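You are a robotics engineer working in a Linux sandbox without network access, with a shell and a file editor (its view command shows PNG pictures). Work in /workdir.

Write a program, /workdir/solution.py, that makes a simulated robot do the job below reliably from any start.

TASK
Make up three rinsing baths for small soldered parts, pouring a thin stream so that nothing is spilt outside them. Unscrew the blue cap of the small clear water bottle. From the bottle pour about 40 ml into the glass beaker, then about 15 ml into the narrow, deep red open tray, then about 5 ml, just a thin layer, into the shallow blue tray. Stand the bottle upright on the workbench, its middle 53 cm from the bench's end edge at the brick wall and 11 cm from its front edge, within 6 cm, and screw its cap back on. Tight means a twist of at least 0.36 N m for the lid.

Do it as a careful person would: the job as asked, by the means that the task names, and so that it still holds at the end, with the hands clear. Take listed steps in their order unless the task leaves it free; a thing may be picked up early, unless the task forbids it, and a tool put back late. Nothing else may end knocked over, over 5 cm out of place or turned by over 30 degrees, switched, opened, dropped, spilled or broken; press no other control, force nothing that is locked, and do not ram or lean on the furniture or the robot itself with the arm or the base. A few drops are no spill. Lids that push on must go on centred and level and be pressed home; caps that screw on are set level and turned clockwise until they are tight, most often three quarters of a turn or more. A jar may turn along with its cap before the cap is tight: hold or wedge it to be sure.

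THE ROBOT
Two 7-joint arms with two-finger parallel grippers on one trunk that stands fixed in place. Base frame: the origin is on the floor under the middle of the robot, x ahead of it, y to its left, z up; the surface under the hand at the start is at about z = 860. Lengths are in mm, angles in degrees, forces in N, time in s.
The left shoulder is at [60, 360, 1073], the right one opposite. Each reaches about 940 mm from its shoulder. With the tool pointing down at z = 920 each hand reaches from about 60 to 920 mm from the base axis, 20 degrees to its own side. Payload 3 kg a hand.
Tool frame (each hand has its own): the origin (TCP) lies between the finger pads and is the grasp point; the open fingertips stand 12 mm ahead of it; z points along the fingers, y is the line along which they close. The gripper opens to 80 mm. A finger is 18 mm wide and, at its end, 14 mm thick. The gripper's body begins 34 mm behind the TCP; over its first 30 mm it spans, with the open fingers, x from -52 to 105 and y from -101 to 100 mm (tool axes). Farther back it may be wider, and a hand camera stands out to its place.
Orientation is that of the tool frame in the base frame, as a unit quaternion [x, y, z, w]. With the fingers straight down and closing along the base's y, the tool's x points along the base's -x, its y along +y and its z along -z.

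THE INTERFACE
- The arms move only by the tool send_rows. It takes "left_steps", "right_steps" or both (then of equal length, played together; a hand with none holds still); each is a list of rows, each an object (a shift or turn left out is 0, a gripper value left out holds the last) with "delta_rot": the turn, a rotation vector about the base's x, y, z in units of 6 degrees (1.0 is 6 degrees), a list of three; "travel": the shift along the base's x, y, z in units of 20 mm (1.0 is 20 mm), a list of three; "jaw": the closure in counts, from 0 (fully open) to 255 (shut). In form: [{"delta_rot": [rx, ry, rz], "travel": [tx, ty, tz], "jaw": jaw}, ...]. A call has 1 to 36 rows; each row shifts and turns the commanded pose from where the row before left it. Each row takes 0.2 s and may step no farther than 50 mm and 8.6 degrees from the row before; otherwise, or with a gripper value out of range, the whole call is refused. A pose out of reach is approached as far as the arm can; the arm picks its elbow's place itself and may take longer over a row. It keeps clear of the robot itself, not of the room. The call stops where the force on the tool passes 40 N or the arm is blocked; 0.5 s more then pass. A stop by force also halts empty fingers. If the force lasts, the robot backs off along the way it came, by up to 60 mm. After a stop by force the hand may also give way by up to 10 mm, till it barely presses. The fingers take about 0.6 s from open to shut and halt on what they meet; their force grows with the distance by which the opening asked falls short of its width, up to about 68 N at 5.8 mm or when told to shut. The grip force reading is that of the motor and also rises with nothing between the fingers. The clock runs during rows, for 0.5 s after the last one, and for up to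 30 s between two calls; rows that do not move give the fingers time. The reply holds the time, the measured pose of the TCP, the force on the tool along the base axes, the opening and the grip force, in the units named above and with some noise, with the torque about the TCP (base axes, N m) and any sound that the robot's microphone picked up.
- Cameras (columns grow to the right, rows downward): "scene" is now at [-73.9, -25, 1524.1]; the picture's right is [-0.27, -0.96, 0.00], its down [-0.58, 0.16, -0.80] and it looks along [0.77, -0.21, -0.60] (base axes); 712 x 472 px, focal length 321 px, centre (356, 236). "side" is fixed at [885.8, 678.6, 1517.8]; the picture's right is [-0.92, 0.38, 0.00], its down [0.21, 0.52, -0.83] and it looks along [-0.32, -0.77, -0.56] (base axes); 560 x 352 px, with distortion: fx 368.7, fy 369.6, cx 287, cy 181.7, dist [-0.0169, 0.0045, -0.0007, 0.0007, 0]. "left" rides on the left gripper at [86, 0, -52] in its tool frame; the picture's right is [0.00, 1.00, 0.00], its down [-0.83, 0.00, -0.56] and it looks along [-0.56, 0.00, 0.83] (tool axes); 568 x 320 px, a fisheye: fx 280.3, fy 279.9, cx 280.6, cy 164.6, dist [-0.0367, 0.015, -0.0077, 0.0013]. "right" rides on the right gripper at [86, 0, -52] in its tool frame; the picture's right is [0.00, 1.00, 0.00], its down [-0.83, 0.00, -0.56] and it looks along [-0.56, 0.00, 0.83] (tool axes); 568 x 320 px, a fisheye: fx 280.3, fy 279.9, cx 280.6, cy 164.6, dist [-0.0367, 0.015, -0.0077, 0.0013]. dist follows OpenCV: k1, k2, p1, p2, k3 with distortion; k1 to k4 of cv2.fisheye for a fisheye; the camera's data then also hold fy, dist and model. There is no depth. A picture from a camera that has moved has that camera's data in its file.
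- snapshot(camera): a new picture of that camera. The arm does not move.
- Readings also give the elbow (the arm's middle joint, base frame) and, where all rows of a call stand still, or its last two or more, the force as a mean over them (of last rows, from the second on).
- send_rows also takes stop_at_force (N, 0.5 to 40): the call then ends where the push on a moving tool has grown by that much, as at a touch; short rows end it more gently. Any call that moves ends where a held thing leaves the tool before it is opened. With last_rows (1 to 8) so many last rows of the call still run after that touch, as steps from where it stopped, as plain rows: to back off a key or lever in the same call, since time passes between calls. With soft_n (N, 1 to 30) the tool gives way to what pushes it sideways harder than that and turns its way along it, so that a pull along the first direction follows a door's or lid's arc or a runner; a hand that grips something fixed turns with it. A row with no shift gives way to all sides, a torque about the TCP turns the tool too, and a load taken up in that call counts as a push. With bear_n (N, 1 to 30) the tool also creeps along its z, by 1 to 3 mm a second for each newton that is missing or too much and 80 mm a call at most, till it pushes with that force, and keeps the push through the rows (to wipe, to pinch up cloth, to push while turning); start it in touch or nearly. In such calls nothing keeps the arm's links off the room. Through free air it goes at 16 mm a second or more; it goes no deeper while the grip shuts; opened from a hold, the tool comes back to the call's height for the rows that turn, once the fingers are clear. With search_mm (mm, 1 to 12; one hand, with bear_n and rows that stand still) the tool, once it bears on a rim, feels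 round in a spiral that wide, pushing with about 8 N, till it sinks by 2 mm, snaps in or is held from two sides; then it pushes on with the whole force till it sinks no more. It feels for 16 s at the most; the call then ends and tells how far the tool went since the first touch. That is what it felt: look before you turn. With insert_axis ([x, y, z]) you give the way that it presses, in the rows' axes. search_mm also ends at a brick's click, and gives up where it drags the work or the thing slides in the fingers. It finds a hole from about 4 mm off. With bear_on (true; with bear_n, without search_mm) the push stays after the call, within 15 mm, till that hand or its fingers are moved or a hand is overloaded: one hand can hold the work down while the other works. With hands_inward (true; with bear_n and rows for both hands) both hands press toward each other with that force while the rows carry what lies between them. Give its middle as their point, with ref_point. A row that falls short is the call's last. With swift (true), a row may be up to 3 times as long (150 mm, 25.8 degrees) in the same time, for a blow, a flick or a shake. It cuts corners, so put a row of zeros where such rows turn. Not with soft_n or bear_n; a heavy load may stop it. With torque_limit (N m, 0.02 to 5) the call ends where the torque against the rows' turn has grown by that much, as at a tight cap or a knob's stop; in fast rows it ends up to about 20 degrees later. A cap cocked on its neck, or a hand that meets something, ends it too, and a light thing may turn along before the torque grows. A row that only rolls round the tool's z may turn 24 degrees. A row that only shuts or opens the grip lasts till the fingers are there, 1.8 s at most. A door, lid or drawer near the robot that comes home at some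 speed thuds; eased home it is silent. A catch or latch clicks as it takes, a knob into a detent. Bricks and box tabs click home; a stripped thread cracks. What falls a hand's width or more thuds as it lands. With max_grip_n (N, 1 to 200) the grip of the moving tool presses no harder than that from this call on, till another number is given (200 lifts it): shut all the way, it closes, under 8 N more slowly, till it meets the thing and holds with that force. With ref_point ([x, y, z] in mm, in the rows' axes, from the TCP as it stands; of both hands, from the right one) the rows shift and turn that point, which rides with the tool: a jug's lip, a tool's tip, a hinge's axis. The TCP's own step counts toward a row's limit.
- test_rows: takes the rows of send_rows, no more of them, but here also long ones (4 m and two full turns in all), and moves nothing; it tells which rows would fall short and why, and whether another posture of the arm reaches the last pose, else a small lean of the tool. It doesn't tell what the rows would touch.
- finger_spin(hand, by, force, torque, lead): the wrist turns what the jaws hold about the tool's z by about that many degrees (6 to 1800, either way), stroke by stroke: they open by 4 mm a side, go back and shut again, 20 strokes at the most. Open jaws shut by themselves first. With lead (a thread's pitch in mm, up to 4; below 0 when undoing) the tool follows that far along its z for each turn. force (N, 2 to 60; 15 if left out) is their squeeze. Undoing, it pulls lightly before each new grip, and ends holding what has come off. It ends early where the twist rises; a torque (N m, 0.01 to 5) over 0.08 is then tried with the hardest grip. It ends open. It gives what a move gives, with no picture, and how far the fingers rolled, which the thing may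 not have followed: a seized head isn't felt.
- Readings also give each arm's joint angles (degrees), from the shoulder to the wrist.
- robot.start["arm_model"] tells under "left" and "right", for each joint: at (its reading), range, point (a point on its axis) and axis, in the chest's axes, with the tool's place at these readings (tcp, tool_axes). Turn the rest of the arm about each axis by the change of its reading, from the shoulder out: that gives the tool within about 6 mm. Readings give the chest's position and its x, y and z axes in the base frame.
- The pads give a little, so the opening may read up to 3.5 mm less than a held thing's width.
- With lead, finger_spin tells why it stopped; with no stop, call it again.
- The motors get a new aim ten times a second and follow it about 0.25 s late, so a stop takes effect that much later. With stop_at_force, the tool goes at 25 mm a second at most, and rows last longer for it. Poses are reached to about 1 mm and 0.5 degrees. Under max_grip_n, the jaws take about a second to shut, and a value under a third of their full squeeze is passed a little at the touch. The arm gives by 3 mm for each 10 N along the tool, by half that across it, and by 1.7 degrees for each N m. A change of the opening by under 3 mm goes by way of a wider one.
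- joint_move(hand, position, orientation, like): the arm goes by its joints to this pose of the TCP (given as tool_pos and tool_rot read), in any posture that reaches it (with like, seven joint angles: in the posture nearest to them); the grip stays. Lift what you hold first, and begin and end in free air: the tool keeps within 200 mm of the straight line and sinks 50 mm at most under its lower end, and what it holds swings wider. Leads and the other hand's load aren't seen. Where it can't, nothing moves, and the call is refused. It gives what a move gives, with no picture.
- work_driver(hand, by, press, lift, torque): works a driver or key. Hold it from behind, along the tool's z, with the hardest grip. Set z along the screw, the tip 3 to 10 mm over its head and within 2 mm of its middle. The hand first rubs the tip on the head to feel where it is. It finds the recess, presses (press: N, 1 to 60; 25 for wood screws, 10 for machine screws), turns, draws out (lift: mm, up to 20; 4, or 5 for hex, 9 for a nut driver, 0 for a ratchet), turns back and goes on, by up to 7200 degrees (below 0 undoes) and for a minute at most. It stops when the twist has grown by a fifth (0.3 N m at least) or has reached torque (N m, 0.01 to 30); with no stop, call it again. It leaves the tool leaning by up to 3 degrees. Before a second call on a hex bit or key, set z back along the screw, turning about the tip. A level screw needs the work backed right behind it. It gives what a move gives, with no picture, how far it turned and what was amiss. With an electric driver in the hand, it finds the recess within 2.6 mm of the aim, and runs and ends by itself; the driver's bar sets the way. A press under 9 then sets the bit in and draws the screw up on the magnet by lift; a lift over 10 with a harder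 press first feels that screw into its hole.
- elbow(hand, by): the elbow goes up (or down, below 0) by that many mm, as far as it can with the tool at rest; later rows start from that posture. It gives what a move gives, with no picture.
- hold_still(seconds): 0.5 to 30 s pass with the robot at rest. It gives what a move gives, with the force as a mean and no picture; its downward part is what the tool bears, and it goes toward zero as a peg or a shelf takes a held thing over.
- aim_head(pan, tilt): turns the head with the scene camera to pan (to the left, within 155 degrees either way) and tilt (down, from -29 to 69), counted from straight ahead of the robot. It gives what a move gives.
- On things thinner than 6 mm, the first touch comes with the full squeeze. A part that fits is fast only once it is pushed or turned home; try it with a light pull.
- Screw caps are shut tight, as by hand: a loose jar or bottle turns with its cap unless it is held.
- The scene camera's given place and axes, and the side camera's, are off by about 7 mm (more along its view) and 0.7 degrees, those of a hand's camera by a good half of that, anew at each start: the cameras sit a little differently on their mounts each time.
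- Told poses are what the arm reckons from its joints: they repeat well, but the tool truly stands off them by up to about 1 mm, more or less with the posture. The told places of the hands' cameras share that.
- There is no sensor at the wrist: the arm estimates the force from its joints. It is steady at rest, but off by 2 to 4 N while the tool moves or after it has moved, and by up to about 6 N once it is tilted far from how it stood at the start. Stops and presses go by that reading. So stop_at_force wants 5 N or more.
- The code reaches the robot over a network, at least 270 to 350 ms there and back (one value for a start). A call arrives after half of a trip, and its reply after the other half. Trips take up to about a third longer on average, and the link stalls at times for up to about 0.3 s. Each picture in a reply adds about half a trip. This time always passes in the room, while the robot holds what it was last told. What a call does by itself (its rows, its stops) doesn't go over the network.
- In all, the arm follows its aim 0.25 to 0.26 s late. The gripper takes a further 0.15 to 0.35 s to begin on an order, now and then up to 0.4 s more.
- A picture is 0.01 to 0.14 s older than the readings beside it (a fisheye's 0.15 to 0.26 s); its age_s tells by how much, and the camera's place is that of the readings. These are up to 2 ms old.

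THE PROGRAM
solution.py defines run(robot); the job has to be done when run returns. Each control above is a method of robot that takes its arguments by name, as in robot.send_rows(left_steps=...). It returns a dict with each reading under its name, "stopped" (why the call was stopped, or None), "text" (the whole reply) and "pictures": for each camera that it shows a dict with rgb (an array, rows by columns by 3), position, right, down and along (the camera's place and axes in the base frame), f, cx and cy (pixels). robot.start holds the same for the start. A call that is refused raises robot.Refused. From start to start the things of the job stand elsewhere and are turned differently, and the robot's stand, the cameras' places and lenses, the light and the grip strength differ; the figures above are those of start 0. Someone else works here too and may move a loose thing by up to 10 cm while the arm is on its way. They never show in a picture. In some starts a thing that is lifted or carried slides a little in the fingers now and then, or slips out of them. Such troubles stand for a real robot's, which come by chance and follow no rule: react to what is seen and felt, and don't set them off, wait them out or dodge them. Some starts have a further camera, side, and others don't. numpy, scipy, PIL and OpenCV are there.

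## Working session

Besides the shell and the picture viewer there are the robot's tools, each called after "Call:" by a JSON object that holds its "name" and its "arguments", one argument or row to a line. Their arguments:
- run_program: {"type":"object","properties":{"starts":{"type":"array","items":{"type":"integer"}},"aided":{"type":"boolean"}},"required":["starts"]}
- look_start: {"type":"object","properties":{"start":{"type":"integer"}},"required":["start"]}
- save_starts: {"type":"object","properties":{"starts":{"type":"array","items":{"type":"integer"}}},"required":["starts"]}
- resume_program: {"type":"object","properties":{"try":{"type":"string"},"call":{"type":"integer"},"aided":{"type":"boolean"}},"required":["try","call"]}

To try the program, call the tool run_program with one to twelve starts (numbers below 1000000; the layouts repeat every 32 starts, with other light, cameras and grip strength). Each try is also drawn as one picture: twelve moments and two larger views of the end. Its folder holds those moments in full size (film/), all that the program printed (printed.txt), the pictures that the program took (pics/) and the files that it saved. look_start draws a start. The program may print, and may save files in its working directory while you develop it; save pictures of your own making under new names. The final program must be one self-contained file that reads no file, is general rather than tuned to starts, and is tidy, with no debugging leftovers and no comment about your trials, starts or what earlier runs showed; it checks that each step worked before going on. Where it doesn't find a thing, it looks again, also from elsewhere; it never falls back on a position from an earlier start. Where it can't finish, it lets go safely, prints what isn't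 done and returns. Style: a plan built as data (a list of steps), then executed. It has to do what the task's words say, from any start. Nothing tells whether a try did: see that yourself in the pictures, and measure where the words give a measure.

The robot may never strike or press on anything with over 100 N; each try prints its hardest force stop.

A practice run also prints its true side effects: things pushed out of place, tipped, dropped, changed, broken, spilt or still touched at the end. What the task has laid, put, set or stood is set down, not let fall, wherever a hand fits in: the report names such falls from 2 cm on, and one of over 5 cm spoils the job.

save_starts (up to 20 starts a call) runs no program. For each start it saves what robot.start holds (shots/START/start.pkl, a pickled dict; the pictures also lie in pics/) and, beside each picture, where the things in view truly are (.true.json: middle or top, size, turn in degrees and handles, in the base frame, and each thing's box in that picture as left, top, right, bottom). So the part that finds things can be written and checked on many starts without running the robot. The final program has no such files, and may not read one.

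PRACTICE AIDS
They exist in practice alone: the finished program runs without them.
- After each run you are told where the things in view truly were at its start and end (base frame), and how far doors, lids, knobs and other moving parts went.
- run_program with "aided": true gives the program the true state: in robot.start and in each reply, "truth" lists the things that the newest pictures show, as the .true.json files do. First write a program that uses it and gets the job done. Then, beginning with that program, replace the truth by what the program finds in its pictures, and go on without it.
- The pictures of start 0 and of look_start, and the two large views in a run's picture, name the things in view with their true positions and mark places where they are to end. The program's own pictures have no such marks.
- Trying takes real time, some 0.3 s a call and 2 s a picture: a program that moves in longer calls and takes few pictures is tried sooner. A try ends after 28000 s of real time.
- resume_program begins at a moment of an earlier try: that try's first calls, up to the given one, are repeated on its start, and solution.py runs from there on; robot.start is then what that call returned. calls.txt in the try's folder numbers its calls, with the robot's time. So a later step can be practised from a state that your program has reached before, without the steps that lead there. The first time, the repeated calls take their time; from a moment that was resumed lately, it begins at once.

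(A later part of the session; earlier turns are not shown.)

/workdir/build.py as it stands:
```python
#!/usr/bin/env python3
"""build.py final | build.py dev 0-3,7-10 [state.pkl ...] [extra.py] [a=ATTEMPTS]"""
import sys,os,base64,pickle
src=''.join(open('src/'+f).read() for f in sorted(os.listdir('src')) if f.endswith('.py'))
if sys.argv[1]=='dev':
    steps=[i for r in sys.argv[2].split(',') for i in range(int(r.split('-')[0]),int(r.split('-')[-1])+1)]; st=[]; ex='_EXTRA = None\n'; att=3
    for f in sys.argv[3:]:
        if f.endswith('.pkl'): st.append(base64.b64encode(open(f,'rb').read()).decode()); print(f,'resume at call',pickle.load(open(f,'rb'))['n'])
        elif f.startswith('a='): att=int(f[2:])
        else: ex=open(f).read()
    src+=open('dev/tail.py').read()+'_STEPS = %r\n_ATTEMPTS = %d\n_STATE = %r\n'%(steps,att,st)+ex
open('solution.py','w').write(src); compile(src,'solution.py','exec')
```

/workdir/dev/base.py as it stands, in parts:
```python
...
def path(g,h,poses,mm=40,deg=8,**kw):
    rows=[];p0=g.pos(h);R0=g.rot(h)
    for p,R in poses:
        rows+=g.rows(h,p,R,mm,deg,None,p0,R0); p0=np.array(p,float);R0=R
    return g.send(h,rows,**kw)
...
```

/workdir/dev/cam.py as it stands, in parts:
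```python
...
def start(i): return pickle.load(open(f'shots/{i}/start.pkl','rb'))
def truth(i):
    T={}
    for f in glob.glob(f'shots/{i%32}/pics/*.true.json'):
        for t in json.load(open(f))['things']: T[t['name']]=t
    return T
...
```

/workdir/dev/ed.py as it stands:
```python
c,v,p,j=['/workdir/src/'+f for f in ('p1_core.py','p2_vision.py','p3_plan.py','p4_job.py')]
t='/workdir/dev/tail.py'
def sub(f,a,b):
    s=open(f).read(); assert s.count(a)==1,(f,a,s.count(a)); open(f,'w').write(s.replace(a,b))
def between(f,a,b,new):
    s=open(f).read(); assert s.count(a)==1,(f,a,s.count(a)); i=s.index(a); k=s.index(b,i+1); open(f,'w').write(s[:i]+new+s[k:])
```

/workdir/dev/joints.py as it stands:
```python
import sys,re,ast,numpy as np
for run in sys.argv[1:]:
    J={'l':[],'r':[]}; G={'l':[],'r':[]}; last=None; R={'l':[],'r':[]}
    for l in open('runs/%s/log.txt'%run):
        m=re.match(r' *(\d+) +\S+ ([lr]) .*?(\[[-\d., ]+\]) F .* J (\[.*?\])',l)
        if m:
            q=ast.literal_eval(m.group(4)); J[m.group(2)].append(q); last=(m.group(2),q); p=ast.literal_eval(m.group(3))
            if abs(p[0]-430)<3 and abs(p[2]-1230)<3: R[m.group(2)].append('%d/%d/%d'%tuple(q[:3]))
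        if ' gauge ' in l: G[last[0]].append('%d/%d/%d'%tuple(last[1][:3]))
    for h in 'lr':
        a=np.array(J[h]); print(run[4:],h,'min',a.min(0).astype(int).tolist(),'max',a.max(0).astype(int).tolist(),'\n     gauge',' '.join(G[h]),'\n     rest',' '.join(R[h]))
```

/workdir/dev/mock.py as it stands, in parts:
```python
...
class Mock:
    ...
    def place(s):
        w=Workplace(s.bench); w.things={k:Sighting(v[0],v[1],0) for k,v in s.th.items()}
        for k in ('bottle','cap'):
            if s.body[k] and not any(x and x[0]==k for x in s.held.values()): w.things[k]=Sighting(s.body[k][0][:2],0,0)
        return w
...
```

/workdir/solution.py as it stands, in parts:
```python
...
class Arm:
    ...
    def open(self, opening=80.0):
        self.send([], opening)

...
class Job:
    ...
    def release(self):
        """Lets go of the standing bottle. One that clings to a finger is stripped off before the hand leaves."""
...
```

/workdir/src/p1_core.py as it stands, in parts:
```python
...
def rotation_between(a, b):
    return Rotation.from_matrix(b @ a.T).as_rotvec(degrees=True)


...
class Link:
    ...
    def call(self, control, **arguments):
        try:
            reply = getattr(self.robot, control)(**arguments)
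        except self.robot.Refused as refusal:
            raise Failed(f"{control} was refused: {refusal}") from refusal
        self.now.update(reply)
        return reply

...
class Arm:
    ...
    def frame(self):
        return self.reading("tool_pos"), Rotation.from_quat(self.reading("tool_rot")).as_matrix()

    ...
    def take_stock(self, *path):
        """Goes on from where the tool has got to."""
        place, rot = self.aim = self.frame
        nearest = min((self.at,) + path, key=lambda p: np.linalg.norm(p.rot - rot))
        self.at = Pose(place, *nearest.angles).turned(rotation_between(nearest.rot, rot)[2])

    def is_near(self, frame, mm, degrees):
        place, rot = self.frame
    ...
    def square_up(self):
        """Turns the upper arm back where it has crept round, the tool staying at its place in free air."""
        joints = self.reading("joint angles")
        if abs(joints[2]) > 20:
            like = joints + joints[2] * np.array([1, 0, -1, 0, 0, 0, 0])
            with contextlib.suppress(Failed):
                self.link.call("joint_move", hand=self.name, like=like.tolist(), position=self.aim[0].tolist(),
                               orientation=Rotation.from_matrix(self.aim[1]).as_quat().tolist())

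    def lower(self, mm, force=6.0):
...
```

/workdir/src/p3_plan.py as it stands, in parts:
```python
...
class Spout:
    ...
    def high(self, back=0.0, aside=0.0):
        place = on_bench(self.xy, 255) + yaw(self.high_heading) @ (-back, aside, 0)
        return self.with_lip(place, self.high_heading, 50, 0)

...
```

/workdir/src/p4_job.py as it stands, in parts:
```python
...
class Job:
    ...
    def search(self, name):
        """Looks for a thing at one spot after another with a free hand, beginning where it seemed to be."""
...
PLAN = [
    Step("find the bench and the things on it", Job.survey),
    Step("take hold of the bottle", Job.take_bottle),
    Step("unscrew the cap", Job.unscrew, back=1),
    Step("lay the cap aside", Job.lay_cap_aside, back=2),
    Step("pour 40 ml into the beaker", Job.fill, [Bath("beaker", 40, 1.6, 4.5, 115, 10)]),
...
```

Call:
{"name": "run_program", "arguments": {
  "starts": [34,35,36,38]
}}

```text
start 34: the program ran to its end; ended at 523 s after 240 calls; force stops 0; side effects: none; picture: runs/033_start34/film.png
truly, at the start (base frame, mm): water bottle middle [755.0, -125.0, 934.0], turned -86.0 degrees; lab beaker middle [767.0, -257.0, 907.0], turned -63.0 degrees; small red tray middle [781.0, 270.0, 870.0], turned -71.0 degrees; blue load tray middle [824.0, 60.0, 864.0], turned 52.0 degrees; workbench right end top [830.0, -220.0, 860.0], turned -90.0 degrees; vice jaw middle [594.0, -420.0, 930.0], slid to 0.0 (shut 0.0, open 80.0); vice screw bar middle [520.0, -420.0, 906.0], turned to 0.0 degrees (shut 0.0, open 200.0); lid middle [755.0, -125.0, 1003.0], turned -86.0 degrees
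truly, at the end (base frame, mm): water bottle middle [722.0, 0.0, 934.0], turned -78.0 degrees; lab beaker middle [767.0, -257.0, 907.0], turned -63.0 degrees; small red tray middle [781.0, 270.0, 870.0], turned -71.0 degrees; blue load tray middle [824.0, 60.0, 864.0], turned 52.0 degrees; workbench right end top [830.0, -220.0, 860.0], turned -90.0 degrees; vice screw bar middle [520.0, -420.0, 906.0], turned to 0.0 degrees (shut 0.0, open 200.0); vice jaw middle [594.0, -420.0, 930.0], slid to 0.0 (shut 0.0, open 80.0)
truly, parts that move: vice jaw slides from 0 (shut) to 80 (open) mm: 0 at the start, 0 to 0 on the way, 0 at the end; vice screw bar turns from 0 (shut) to 200 (open) degrees: 0 at the start, 0 to 0 on the way, 0 at the end; crane boom turns from 0 (shut) to 360 (open) degrees: -0 at the start, -0 to -0 on the way, -0 at the end; parts scale tare button slides from 0 (shut) to 2 (open) mm: -0 at the start, -0 to -0 on the way, -0 at the end; test button slides from 0 (shut) to 3 (open) mm: -0 at the start, -0 to -0 on the way, -0 at the end; hook down button slides from 0 (shut) to 3 (open) mm: -0 at the start, -0 to -0 on the way, -0 at the end; hook up button slides from 0 (shut) to 3 (open) mm: -0 at the start, -0 to -0 on the way, -0 at the end; swing right button slides from 0 (shut) to 3 (open) mm: -0 at the start, -0 to -0 on the way, -0 at the end
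53|111   gauge 149.2 shift [0.0, -0.0, -0.12]
61|135   pour 149.2-24.3 ready 0.0/3.5
64|140   gauge 122.1 shift [-0.07, 0.11, 0.02]
72|162   pour 122.1-11.9 ready 3.0/1.6
75|167   gauge 109.4 shift [-0.14, 0.16, 0.25]
39.8 ml are in the beaker.
101|216   gauge 109.4 shift [0.01, 0.13, 0.35]
111|242   pour 109.4-10.8 ready 0.0/3.5
114|246   gauge 96.0 shift [0.15, 0.21, 0.7]
124|270   pour 96.0-1.5 ready 3.9/1.6
127|275   gauge 94.9 shift [0.17, 0.23, 0.7]
14.5 ml are in the red tray.
155|324   regrip ()
160|332   gauge 94.9 shift [0.0, 0.05, 0.13]
170|359   pour 94.9-2.7 ready 0.0/3.5
173|364   gauge 91.8 shift [0.32, -0.04, 0.72]
183|390   pour 91.8-1.6 ready 1.1/1.8
186|395   gauge 89.1 shift [0.39, -0.04, 0.74]
5.9 ml are in the blue tray.
Done.
0:0/0s 1:9/15s 2:25/48s 3:40/86s 4:49/105s 5:75/167s 6:127/275s 7:186/395s 8:206/434s 9:220/466s 10:234/510s end 240/522s real 1689s

start 35: the program ran to its end; ended at 453 s after 200 calls; force stops 0; side effects: none; picture: runs/033_start35/film.png
truly, at the start (base frame, mm): water bottle middle [693.0, 36.0, 934.0], turned -134.0 degrees; lab beaker middle [808.0, -392.0, 907.0], turned 124.0 degrees; small red tray middle [661.0, 302.0, 870.0], turned -177.0 degrees; blue load tray middle [801.0, 58.0, 864.0], turned 53.0 degrees; workbench right end top [780.0, -170.0, 860.0], turned -90.0 degrees; vice jaw middle [544.0, -370.0, 930.0], slid to 0.0 (shut 0.0, open 80.0); lid middle [693.0, 36.0, 1003.0], turned -134.0 degrees; vice screw bar middle [470.0, -370.0, 906.0], turned to 0.0 degrees (shut 0.0, open 200.0)
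truly, at the end (base frame, mm): water bottle middle [700.0, 39.0, 934.0], turned -135.0 degrees; lab beaker middle [808.0, -392.0, 907.0], turned 124.0 degrees; small red tray middle [661.0, 302.0, 870.0], turned -177.0 degrees; blue load tray middle [801.0, 58.0, 864.0], turned 53.0 degrees; workbench right end top [780.0, -170.0, 860.0], turned -90.0 degrees; vice jaw middle [544.0, -370.0, 930.0], slid to 0.0 (shut 0.0, open 80.0); vice screw bar middle [470.0, -370.0, 906.0], turned to 0.0 degrees (shut 0.0, open 200.0)
truly, parts that move: vice jaw slides from 0 (shut) to 80 (open) mm: 0 at the start, 0 to 0 on the way, 0 at the end; vice screw bar turns from 0 (shut) to 200 (open) degrees: 0 at the start, 0 to 0 on the way, 0 at the end; crane boom turns from 0 (shut) to 360 (open) degrees: -0 at the start, -0 to -0 on the way, -0 at the end; parts scale tare button slides from 0 (shut) to 2 (open) mm: -0 at the start, -0 to -0 on the way, -0 at the end; test button slides from 0 (shut) to 3 (open) mm: -0 at the start, -0 to -0 on the way, -0 at the end; hook down button slides from 0 (shut) to 3 (open) mm: -0 at the start, -0 to -0 on the way, -0 at the end; hook up button slides from 0 (shut) to 3 (open) mm: -0 at the start, -0 to -0 on the way, -0 at the end; speed dial turns from -60 (shut) to 60 (open) degrees: -0 at the start, -0 to -0 on the way, -0 at the end
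11|22   search ('beaker',)
50|105   gauge 150.8 shift [-0.03, 0.05, 0.01]
58|129   pour 150.8-24.3 ready 0.0/3.5
61|134   gauge 125.7 shift [-0.02, 0.03, -0.09]
69|157   pour 125.7-13.8 ready 0.8/1.6
72|162   gauge 111.9 shift [-0.03, 0.02, -0.03]
38.9 ml are in the beaker.
97|211   gauge 111.9 shift [-0.01, 0.04, -0.09]
107|237   pour 111.9-10.8 ready 0.0/3.5
110|243   gauge 99.6 shift [0.03, 0.03, -0.05]
120|268   pour 99.6-2.6 ready 2.4/1.6
123|274   gauge 97.6 shift [0.06, 0.01, -0.11]
14.3 ml are in the red tray.
133|299   pour 97.6-4.1 ready 1.2/1.5
136|303   gauge 93.7 shift [0.11, -0.01, -0.17]
146|327   pour 93.7-1.1 ready 1.0/1.3
149|332   gauge 92.8 shift [0.09, 0.07, 0.26]
4.8 ml are in the blue tray.
Done.
0:0/0s 1:11/22s 2:22/42s 3:37/79s 4:46/98s 5:72/162s 6:123/274s 7:149/332s 8:169/372s 9:179/394s 10:194/440s end 200/452s real 1464s

start 36: the program ran to its end; ended at 477 s after 204 calls; force stops 0; side effects: none; picture: runs/033_start36/film.png
truly, at the start (base frame, mm): water bottle middle [727.0, 132.0, 934.0], turned 63.0 degrees; lab beaker middle [857.0, -310.0, 907.0], turned 11.0 degrees; small red tray middle [804.0, 416.0, 870.0], turned -50.0 degrees; blue load tray middle [855.0, 28.0, 864.0], turned -94.0 degrees; workbench right end top [830.0, -120.0, 860.0], turned -90.0 degrees; vice jaw middle [595.0, -320.0, 930.0], slid to 0.0 (shut 0.0, open 80.0); lid middle [727.0, 132.0, 1003.0], turned 63.0 degrees; vice screw bar middle [520.0, -320.0, 906.0], turned to 0.0 degrees (shut 0.0, open 200.0); parts scale tare button middle [929.0, -215.0, 879.0], slid to -0.0 (shut 0.0, open 2.0)
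truly, at the end (base frame, mm): water bottle middle [751.0, 82.0, 934.0], turned 61.0 degrees; lab beaker middle [857.0, -310.0, 907.0], turned 11.0 degrees; small red tray middle [804.0, 416.0, 870.0], turned -50.0 degrees; blue load tray middle [855.0, 28.0, 864.0], turned -94.0 degrees; workbench right end top [830.0, -120.0, 860.0], turned -90.0 degrees; vice screw bar middle [520.0, -320.0, 906.0], turned to 0.0 degrees (shut 0.0, open 200.0); vice jaw middle [595.0, -320.0, 930.0], slid to 0.0 (shut 0.0, open 80.0)
truly, parts that move: vice jaw slides from 0 (shut) to 80 (open) mm: 0 at the start, 0 to 0 on the way, 0 at the end; vice screw bar turns from 0 (shut) to 200 (open) degrees: 0 at the start, 0 to 0 on the way, 0 at the end; parts scale tare button slides from 0 (shut) to 2 (open) mm: -0 at the start, -0 to -0 on the way, -0 at the end; crane boom turns from 0 (shut) to 360 (open) degrees: -0 at the start, -0 to -0 on the way, -0 at the end; test button slides from 0 (shut) to 3 (open) mm: -0 at the start, -0 to -0 on the way, -0 at the end; hook down button slides from 0 (shut) to 3 (open) mm: -0 at the start, -0 to -0 on the way, -0 at the end; hook up button slides from 0 (shut) to 3 (open) mm: -0 at the start, -0 to -0 on the way, -0 at the end; swing right button slides from 0 (shut) to 3 (open) mm: -0 at the start, -0 to -0 on the way, -0 at the end
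48|106   gauge 148.3 shift [-0.0, -0.04, -0.53]
56|130   pour 148.3-24.3 ready 0.0/3.5
59|135   gauge 124.6 shift [-0.04, -0.02, -0.31]
67|158   pour 124.6-15.0 ready -0.6/1.6
71|165   gauge 108.3 shift [-0.07, -0.05, -0.31]
40.0 ml are in the beaker.
97|217   gauge 108.3 shift [-0.04, -0.05, 0.04]
105|239   pour 108.3-10.8 ready 0.0/3.5
108|244   gauge 96.4 shift [-0.08, -0.02, 0.01]
116|265   pour 96.4-2.9 ready 1.7/1.6
119|270   gauge 94.0 shift [-0.13, -0.04, -0.03]
14.3 ml are in the red tray.
131|303   pour 94.0-4.1 ready 0.8/1.4
135|310   gauge 90.0 shift [-0.0, -0.05, 0.18]
147|342   pour 90.0-1.1 ready 0.6/1.3
151|348   gauge 89.2 shift [0.07, -0.03, 0.34]
4.8 ml are in the blue tray.
Done.
0:0/0s 1:9/16s 2:20/41s 3:35/78s 4:44/98s 5:71/165s 6:119/270s 7:151/348s 8:172/389s 9:183/419s 10:198/464s end 204/477s real 1469s

start 38: the program ran to its end; ended at 460 s after 208 calls; force stops 0; side effects: none; picture: runs/033_start38/film.png
truly, at the start (base frame, mm): water bottle middle [748.0, -1.0, 934.0], turned 144.0 degrees; lab beaker middle [777.0, -210.0, 907.0], turned 21.0 degrees; small red tray middle [764.0, 340.0, 870.0], turned -106.0 degrees; blue load tray middle [855.0, -8.0, 864.0], turned -58.0 degrees; workbench right end top [830.0, -170.0, 860.0], turned -90.0 degrees; vice jaw middle [594.0, -370.0, 930.0], slid to 0.0 (shut 0.0, open 80.0); lid middle [748.0, -1.0, 1003.0], turned 144.0 degrees; vice screw bar middle [520.0, -370.0, 906.0], turned to 0.0 degrees (shut 0.0, open 200.0)
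truly, at the end (base frame, mm): water bottle middle [731.0, 41.0, 934.0], turned 140.0 degrees; lab beaker middle [777.0, -210.0, 907.0], turned 21.0 degrees; small red tray middle [764.0, 340.0, 870.0], turned -106.0 degrees; blue load tray middle [855.0, -8.0, 864.0], turned -58.0 degrees; workbench right end top [830.0, -170.0, 860.0], turned -90.0 degrees; vice screw bar middle [520.0, -370.0, 906.0], turned to 0.0 degrees (shut 0.0, open 200.0); vice jaw middle [594.0, -370.0, 930.0], slid to 0.0 (shut 0.0, open 80.0)
truly, parts that move: vice jaw slides from 0 (shut) to 80 (open) mm: 0 at the start, 0 to 0 on the way, 0 at the end; vice screw bar turns from 0 (shut) to 200 (open) degrees: 0 at the start, 0 to 0 on the way, 0 at the end; crane boom turns from 0 (shut) to 360 (open) degrees: -0 at the start, -0 to -0 on the way, -0 at the end; parts scale tare button slides from 0 (shut) to 2 (open) mm: -0 at the start, -0 to -0 on the way, -0 at the end; test button slides from 0 (shut) to 3 (open) mm: -0 at the start, -0 to -0 on the way, -0 at the end; hook down button slides from 0 (shut) to 3 (open) mm: -0 at the start, -0 to -0 on the way, -0 at the end; hook up button slides from 0 (shut) to 3 (open) mm: -0 at the start, -0 to -0 on the way, -0 at the end; swing right button slides from 0 (shut) to 3 (open) mm: -0 at the start, -0 to -0 on the way, -0 at the end
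50|106   gauge 148.5 shift [0.05, -0.15, -0.41]
58|130   pour 148.5-24.3 ready 0.0/3.5
61|135   gauge 123.4 shift [0.34, -0.31, 0.93]
69|157   pour 123.4-13.8 ready 0.8/1.6
91|191   regrip ()
95|199   gauge 107.1 shift [-0.04, 0.07, -0.21]
41.4 ml are in the beaker.
121|248   gauge 107.1 shift [-0.02, 0.02, -0.36]
130|277   pour 107.1-10.8 ready 0.0/3.5
133|282   gauge 93.7 shift [-0.09, -0.03, -0.18]
141|307   pour 93.7-1.7 ready 3.8/1.6
144|312   gauge 92.1 shift [-0.15, -0.05, -0.07]
15.0 ml are in the red tray.
154|338   pour 92.1-4.1 ready 3.7/1.5
157|343   gauge 87.7 shift [-0.14, -0.03, 0.07]
4.5 ml are in the blue tray.
Done.
0:0/0s 1:9/15s 2:25/46s 3:40/84s 4:46/99s 5:95/199s 6:144/312s 7:157/343s 8:178/381s 9:188/404s 10:202/446s end 208/459s real 1392s
```

```bash
cd /workdir; python3 dev/joints.py 033_start34 033_start35 033_start36 033_start38 | grep min; for r in 34 35 36 38; do echo == $r; grep -E "fell short|heard|shows_bath False|find_ring None|find_level None|max_grip_n': 5\}|find_mount None|torque" runs/033_start$r/log.txt | sed -E 's/ F \[.*w / w /' | cut -c1-190; done
```

```text
start34 l min [-3, -43, -37, 59, -145, 22, -164] max [64, 45, 34, 141, 8, 92, 71] 
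start34 r min [2, -39, -32, 91, -143, 32, -142] max [47, 43, 29, 142, 2, 90, 27] 
start35 l min [-3, -44, -38, 75, -145, 31, -140] max [56, 40, 36, 149, 9, 92, 71] 
start35 r min [0, -40, -33, 93, -144, 42, -125] max [49, 43, 31, 150, 3, 90, 36] 
start36 l min [-10, -44, -48, 46, -144, 10, -150] max [77, 53, 37, 141, 14, 92, 66] 
start36 r min [9, -46, -40, 83, -139, 34, -136] max [64, 52, 18, 138, -1, 94, 39] 
start38 l min [-34, -39, -32, 64, -144, 12, -192] max [44, 58, 43, 144, 8, 90, 70] 
start38 r min [2, -40, -34, 88, -143, 33, -142] max [50, 46, 28, 146, 1, 90, 32] 
== 34
 222  473.0 l 25 {'torque_limit': 0.7} [723.4, -0.6, 1014.5] w 28.3 53.0 J [21.0, 43.0, 12.0, 63.0, -8.0, 74.0, -15.0]  
 225  484.0 l 25 {'torque_limit': 0.7} [723.7, -1.0, 1011.3] w 28.6 50.9 J [21.0, 44.0, 12.0, 63.0, -8.0, 74.0, -15.0]  
 228  495.8 l 25 {'torque_limit': 0.7} [723.2, -0.6, 1011.9] w 28.4 51.0 J [21.0, 43.0, 12.0, 64.0, -8.0, 74.0, -14.0]  
 231  503.9 l 25 {'torque_limit': 0.7} [723.7, -0.3, 1012.3] w the measured one 
== 35
 181  401.6 l 25 {'torque_limit': 0.7} [699.7, 39.9, 1014.2] w 28.3 51.5 J [22.0, 33.0, 6.0, 80.0, -4.0, 68.0, -14.0]  
 184  413.0 l 25 {'torque_limit': 0.7} [699.9, 40.1, 1012.0] w 28.6 51.4 J [21.0, 33.0, 7.0, 80.0, -5.0, 67.0, -14.0]  
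 187  425.1 l 25 {'torque_limit': 0.7} [700.4, 40.0, 1011.7] w 28.3 50.8 J [21.0, 33.0, 8.0, 80.0, -5.0, 67.0, -13.0]  
 190  432.2 l 25 {'torque_limit': 0.7} [699.6, 38.3, 1012.7] w the measured one 
== 36
 185  426.4 l 25 {'torque_limit': 0.7} [751.7, 83.6, 1013.2] w 28.5 50.4 J [19.0, 40.0, 4.0, 69.0, -2.0, 71.0, -19.0]  
 188  437.4 l 25 {'torque_limit': 0.7} [751.9, 83.8, 1011.4] w 28.5 53.3 J [18.0, 40.0, 5.0, 69.0, -3.0, 71.0, -19.0]  
 191  449.2 l 25 {'torque_limit': 0.7} [751.6, 83.8, 1011.7] w 28.5 52.3 J [18.0, 40.0, 6.0, 69.0, -4.0, 71.0, -18.0]  
 194  456.1 l 25 {'torque_limit': 0.7} [751.9, 83.7, 1012.3] w the measured one 
== 38
 190  411.1 l 25 {'torque_limit': 0.7} [729.8, 36.8, 1013.6] w 28.5 51.6 J [18.0, 40.0, 12.0, 69.0, -8.0, 72.0, -15.0]  
 193  422.3 l 25 {'torque_limit': 0.7} [729.7, 37.1, 1011.4] w 28.5 52.1 J [18.0, 41.0, 12.0, 68.0, -8.0, 72.0, -15.0]  
 196  433.7 l 25 {'torque_limit': 0.7} [729.9, 37.2, 1011.3] w 28.5 51.7 J [18.0, 40.0, 12.0, 68.0, -8.0, 72.0, -14.0]  
 199  440.6 l 25 {'torque_limit': 0.7} [729.8, 36.6, 1011.9] w the measured one 
```

View /workdir/runs/033_start34/film.png

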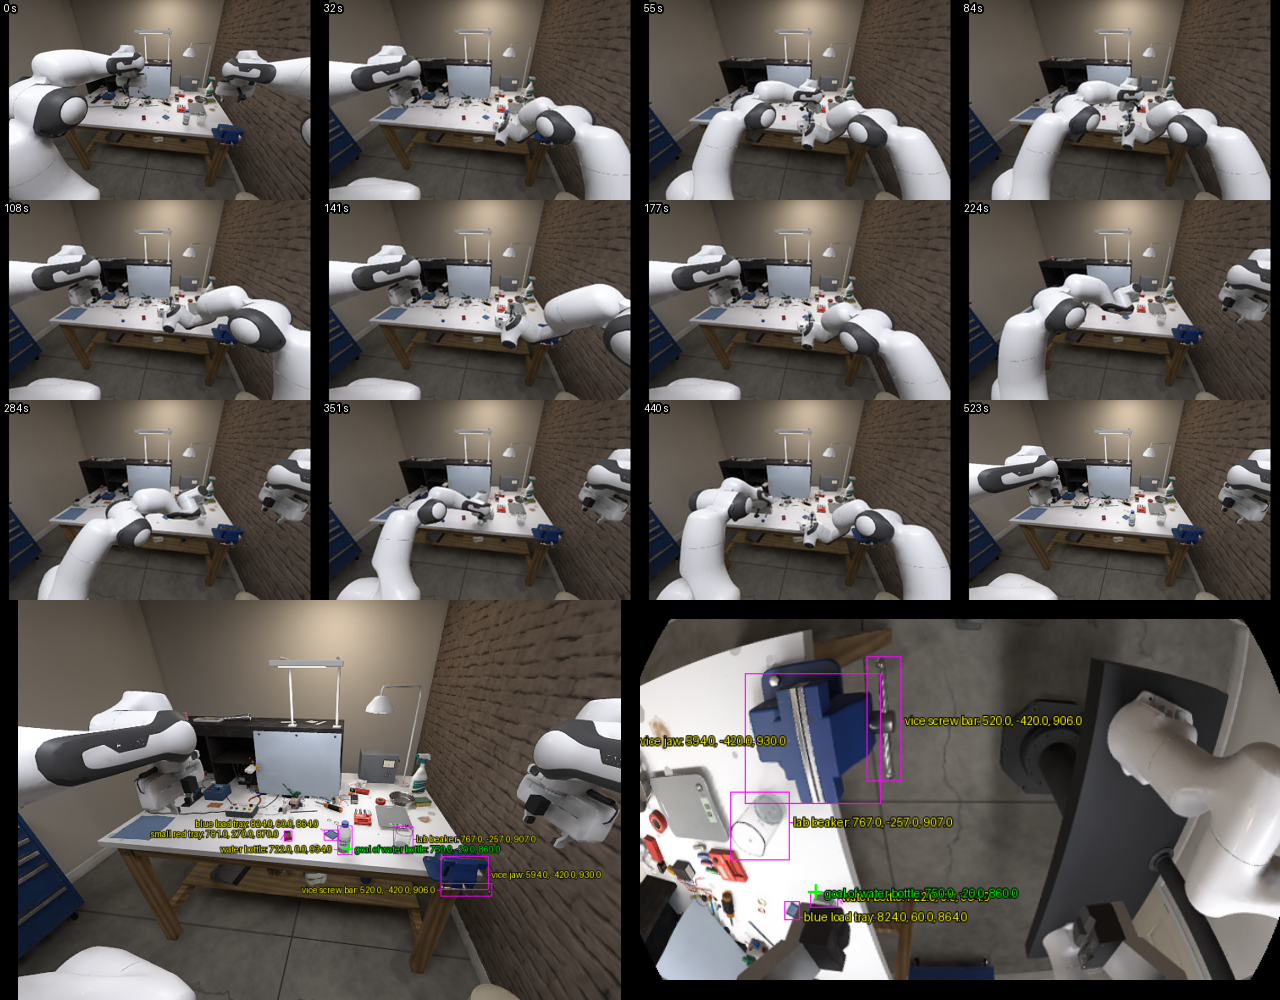

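```bash
cd /workdir
for r in 033_start34 033_start35 033_start36 033_start38 028_start57 028_start48 028_start55; do echo == $r; grep -A1 -E "torque_limit" runs/$r/log.txt | grep torque_limit | sed -E 's/.* M (\[[^]]*\]) w.*J \[[^]]*\]/\1/' | cut -c1-150 | tr '\n' ' '; echo; done; python3 build.py final; awk 'length>110' solution.py | wc -l; awk 'length>110 {print FILENAME": "FNR": "length}' solution.py | head -40; python3 -m pyflakes solution.py 2>&1 | head
```

```text
== 033_start34
[0.0, -0.36, -0.1]   [-0.13, -0.28, -0.08]   [-0.07, -0.4, 0.69]   [0.15, -0.24, -0.16] stopped in row 5 (left hand): the torque grew by the amount asked; the commanded pose is now the measured one  
== 033_start35
[-0.01, 0.08, 0.08]   [0.04, 0.06, -0.17]   [0.16, -0.23, 0.53]   [0.0, -0.15, 0.0] stopped in row 4 (left hand): the torque grew by the amount asked; the commanded pose is now the measured one  
== 033_start36
[0.06, 0.17, 0.14]   [-0.08, 0.03, 0.13]   [-0.11, 0.03, 0.59]   [0.06, -0.11, 0.04] stopped in row 4 (left hand): the torque grew by the amount asked; the commanded pose is now the measured one  
== 033_start38
[0.19, -0.03, 0.2]   [0.23, 0.14, 0.19]   [0.23, 0.11, 0.65]   [0.01, -0.15, 0.05] stopped in row 4 (left hand): the torque grew by the amount asked; the commanded pose is now the measured one  
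== 028_start57
[-0.26, 0.12, 0.05]   [-0.14, 0.17, -0.12]   [0.08, 0.42, 0.65]   [-0.06, 0.06, -0.14] stopped in row 5 (left hand): the torque grew by the amount asked; the commanded pose is now the measured one  
== 028_start48
[0.03, -0.02, 0.11]   [-0.07, 0.15, 0.05]   [0.02, 0.1, 0.58]   [-0.18, 0.11, 0.06] stopped in row 6 (left hand): the torque grew by the amount asked; the commanded pose is now the measured one  
== 028_start55
[0.42, 0.37, -0.02]   [0.21, 0.24, -0.15]   [0.0, 0.14, 0.41]   [-0.01, 0.12, -0.25] stopped in row 5 (left hand): the torque grew by the amount asked; the commanded pose is now the measured one  
7
solution.py: 258: 114
solution.py: 284: 111
solution.py: 861: 112
solution.py: 933: 114
solution.py: 1001: 112
solution.py: 1257: 113
solution.py: 1638: 116
python3.13: No module named pyflakes
```

```bash
cd /workdir; awk 'length>110 {print FILENAME": "FNR": "$0}' src/*.py; python3 - <<'EOF'
import ast,re,collections
s=open('solution.py').read(); t=ast.parse(s)
names=set()
for n in ast.walk(t):
    if isinstance(n,(ast.FunctionDef,ast.ClassDef)): names.add(n.name)
    if isinstance(n,ast.Name) and isinstance(n.ctx,ast.Store): names.add(n.id)
    if isinstance(n,ast.Attribute) and isinstance(n.ctx,ast.Store): names.add(n.attr)
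    if isinstance(n,ast.arg): names.add(n.arg)
    if isinstance(n,(ast.Import,ast.ImportFrom)): names|={a.asname or a.name for a in n.names}
print([n for n in names if len(re.findall(r'\b%s\b'%n,s))<2])
EOF
head -20 solution.py; wc solution.py
```

```text
src/p1_core.py: 258:         return np.linalg.norm(place - frame[0]) < mm and np.linalg.norm(rotation_between(rot, frame[1])) < degrees
src/p1_core.py: 284:                 self.link.call("joint_move", hand=self.name, like=like.tolist(), position=self.aim[0].tolist(),
src/p3_plan.py: 82:         """The best pose in which this arm can take or stand the bottle there, turned outward about as liked."""
src/p3_plan.py: 154: Bath = namedtuple("Bath", "name amount tolerance flow lip_height lead")   # ml, ml, ml/s, mm, mm before its middle
src/p3_plan.py: 222:         pairs = [[self.high(back, side * aside) for side in (-1, 1)] for back, aside in ((70, 125), (130, 200))]
src/p4_job.py: 247:         """Lets go of the standing bottle. One that clings to a finger is stripped off before the hand leaves."""
src/p4_job.py: 628: Step = namedtuple("Step", "words action arguments back", defaults=[(), 0])   # back: steps to repeat after a failure
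[]
import contextlib
import copy
import math
from collections import Counter, namedtuple
from functools import cached_property

import cv2
import numpy as np
from scipy import ndimage
from scipy.optimize import least_squares
from scipy.spatial.transform import Rotation, Slerp

# ---------------------------------------------------------------- geometry (mm, degrees)

BENCH_Z = 860.0
UP = np.array([0.0, 0.0, 1.0])
LEVEL = np.array([[0.0, 0, 1], [0, -1, 0], [1, 0, 0]])   # fingers ahead, camera on top


class Failed(Exception):
 1678  8597 75529 solution.py
```

```bash
cd /workdir; cat > /tmp/e4.py <<'EOF'
exec(open('/workdir/dev/ed.py').read())
sub(c,"import contextlib\n",'''"""Makes up three rinsing baths from a small water bottle, with two arms and their hand cameras.

One hand holds the bottle on the bench while the other works the cap. Each bath is poured in short,
thin streams, and what has gone into it is read off the water's level in the upright bottle.
The steps are listed in PLAN, at the end.
"""
import contextlib
''')
sub(c,'''        return np.linalg.norm(place - frame[0]) < mm and np.linalg.norm(rotation_between(rot, frame[1])) < degrees
''','''        off, turned = place - frame[0], rotation_between(rot, frame[1])
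        return np.linalg.norm(off) < mm and np.linalg.norm(turned) < degrees
''')
sub(c,'''            with contextlib.suppress(Failed):
                self.link.call("joint_move", hand=self.name, like=like.tolist(), position=self.aim[0].tolist(),
                               orientation=Rotation.from_matrix(self.aim[1]).as_quat().tolist())
''','''            place, rot = self.aim
            with contextlib.suppress(Failed):
                self.link.call("joint_move", hand=self.name, like=like.tolist(), position=place.tolist(),
                               orientation=Rotation.from_matrix(rot).as_quat().tolist())
''')
sub(p,"The best pose in which this arm can take or stand the bottle there, turned outward about as liked.","The best pose for taking or standing the bottle there, turned outward about as liked.")
sub(p,'''Bath = namedtuple("Bath", "name amount tolerance flow lip_height lead")   # ml, ml, ml/s, mm, mm before its middle
''','''# amount and tolerance in ml, flow in ml/s; the lip is held so many mm over the bench and before the middle
Bath = namedtuple("Bath", "name amount tolerance flow lip_height lead")
''')
sub(p,'''        pairs = [[self.high(back, side * aside) for side in (-1, 1)] for back, aside in ((70, 125), (130, 200))]
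''','''        pairs = [(self.high(back, -aside), self.high(back, aside)) for back, aside in ((70, 125), (130, 200))]
''')
sub(j,"Lets go of the standing bottle. One that clings to a finger is stripped off before the hand leaves.","Lets go of the standing bottle, stripping it off first if it clings to a finger.")
sub(j,'''Step = namedtuple("Step", "words action arguments back", defaults=[(), 0])   # back: steps to repeat after a failure
''','''# back: how many steps before this one are repeated when it has failed
Step = namedtuple("Step", "words action arguments back", defaults=[(), 0])
''')
EOF
python3 /tmp/e4.py; awk 'length>110 {print FILENAME": "FNR": "$0}' src/*.py; python3 - <<'EOF'
import glob,re,ast,sys,numpy as np
sys.path.insert(0,'dev')
from cam import truth
for f in sorted(glob.glob('runs/02[4-8]*/log.txt')+glob.glob('runs/033*/log.txt')):
    L=open(f).read().splitlines(); n=int(re.search(r'start(\d+)',f).group(1)); T=truth(n%32)
    g=[l for l in L if 'max_grip_n' in l]
    if not g: continue
    p=ast.literal_eval(re.search(r'\} (\[.*?\])',g[0]).group(1))
    caps=[ast.literal_eval(re.search(r"'cap', \((\[.*?\]), -?\d+, ([\d.]+)",l).group(1)) for l in L if "find_thing ('cap', (" in l and float(re.search(r", ([\d.]+)\)\)",l).group(1))<3]
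    print(f[5:-8],np.round(np.array(p[:2])-T['water bottle']['centre'][:2]),'cap spread',np.ptp(caps,axis=0).round() if caps else None)
EOF
```

```text
024_start82 [-1. -1.] cap spread [2. 1.]
024_start95 [-1.  1.] cap spread [0. 1.]
025_start101 [-1. -0.] cap spread [4. 5.]
025_start108 [-0. -2.] cap spread [0. 0.]
025_start115 [-1.  0.] cap spread [0. 2.]
025_start96 [-1.  2.] cap spread [5. 3.]
027_start115 [-2. -0.] cap spread [0. 0.]
027_start7 [-1.  1.] cap spread [0. 0.]
028_start33 [ 1. -1.] cap spread [6. 8.]
028_start48 [-1.  1.] cap spread [1. 1.]
028_start55 [-1. -0.] cap spread [4. 2.]
028_start57 [-0.  1.] cap spread [0. 0.]
033_start34 [-1. -0.] cap spread [3. 2.]
033_start35 [-1.  0.] cap spread [0. 0.]
033_start36 [ 1. -1.] cap spread [0. 0.]
033_start38 [-0. -1.] cap spread [0. 0.]
```

```bash
cd /workdir && ls && wc -l src/*.py
```

```text
build.py
dev
mont.py
pics
runs
sh.py
shots
solution.py
src
src_bak_024
src_bak_025
start0
summ.py
t1.py
v
  307 src/p1_core.py
  480 src/p2_vision.py
  232 src/p3_plan.py
  669 src/p4_job.py
 1688 total
```

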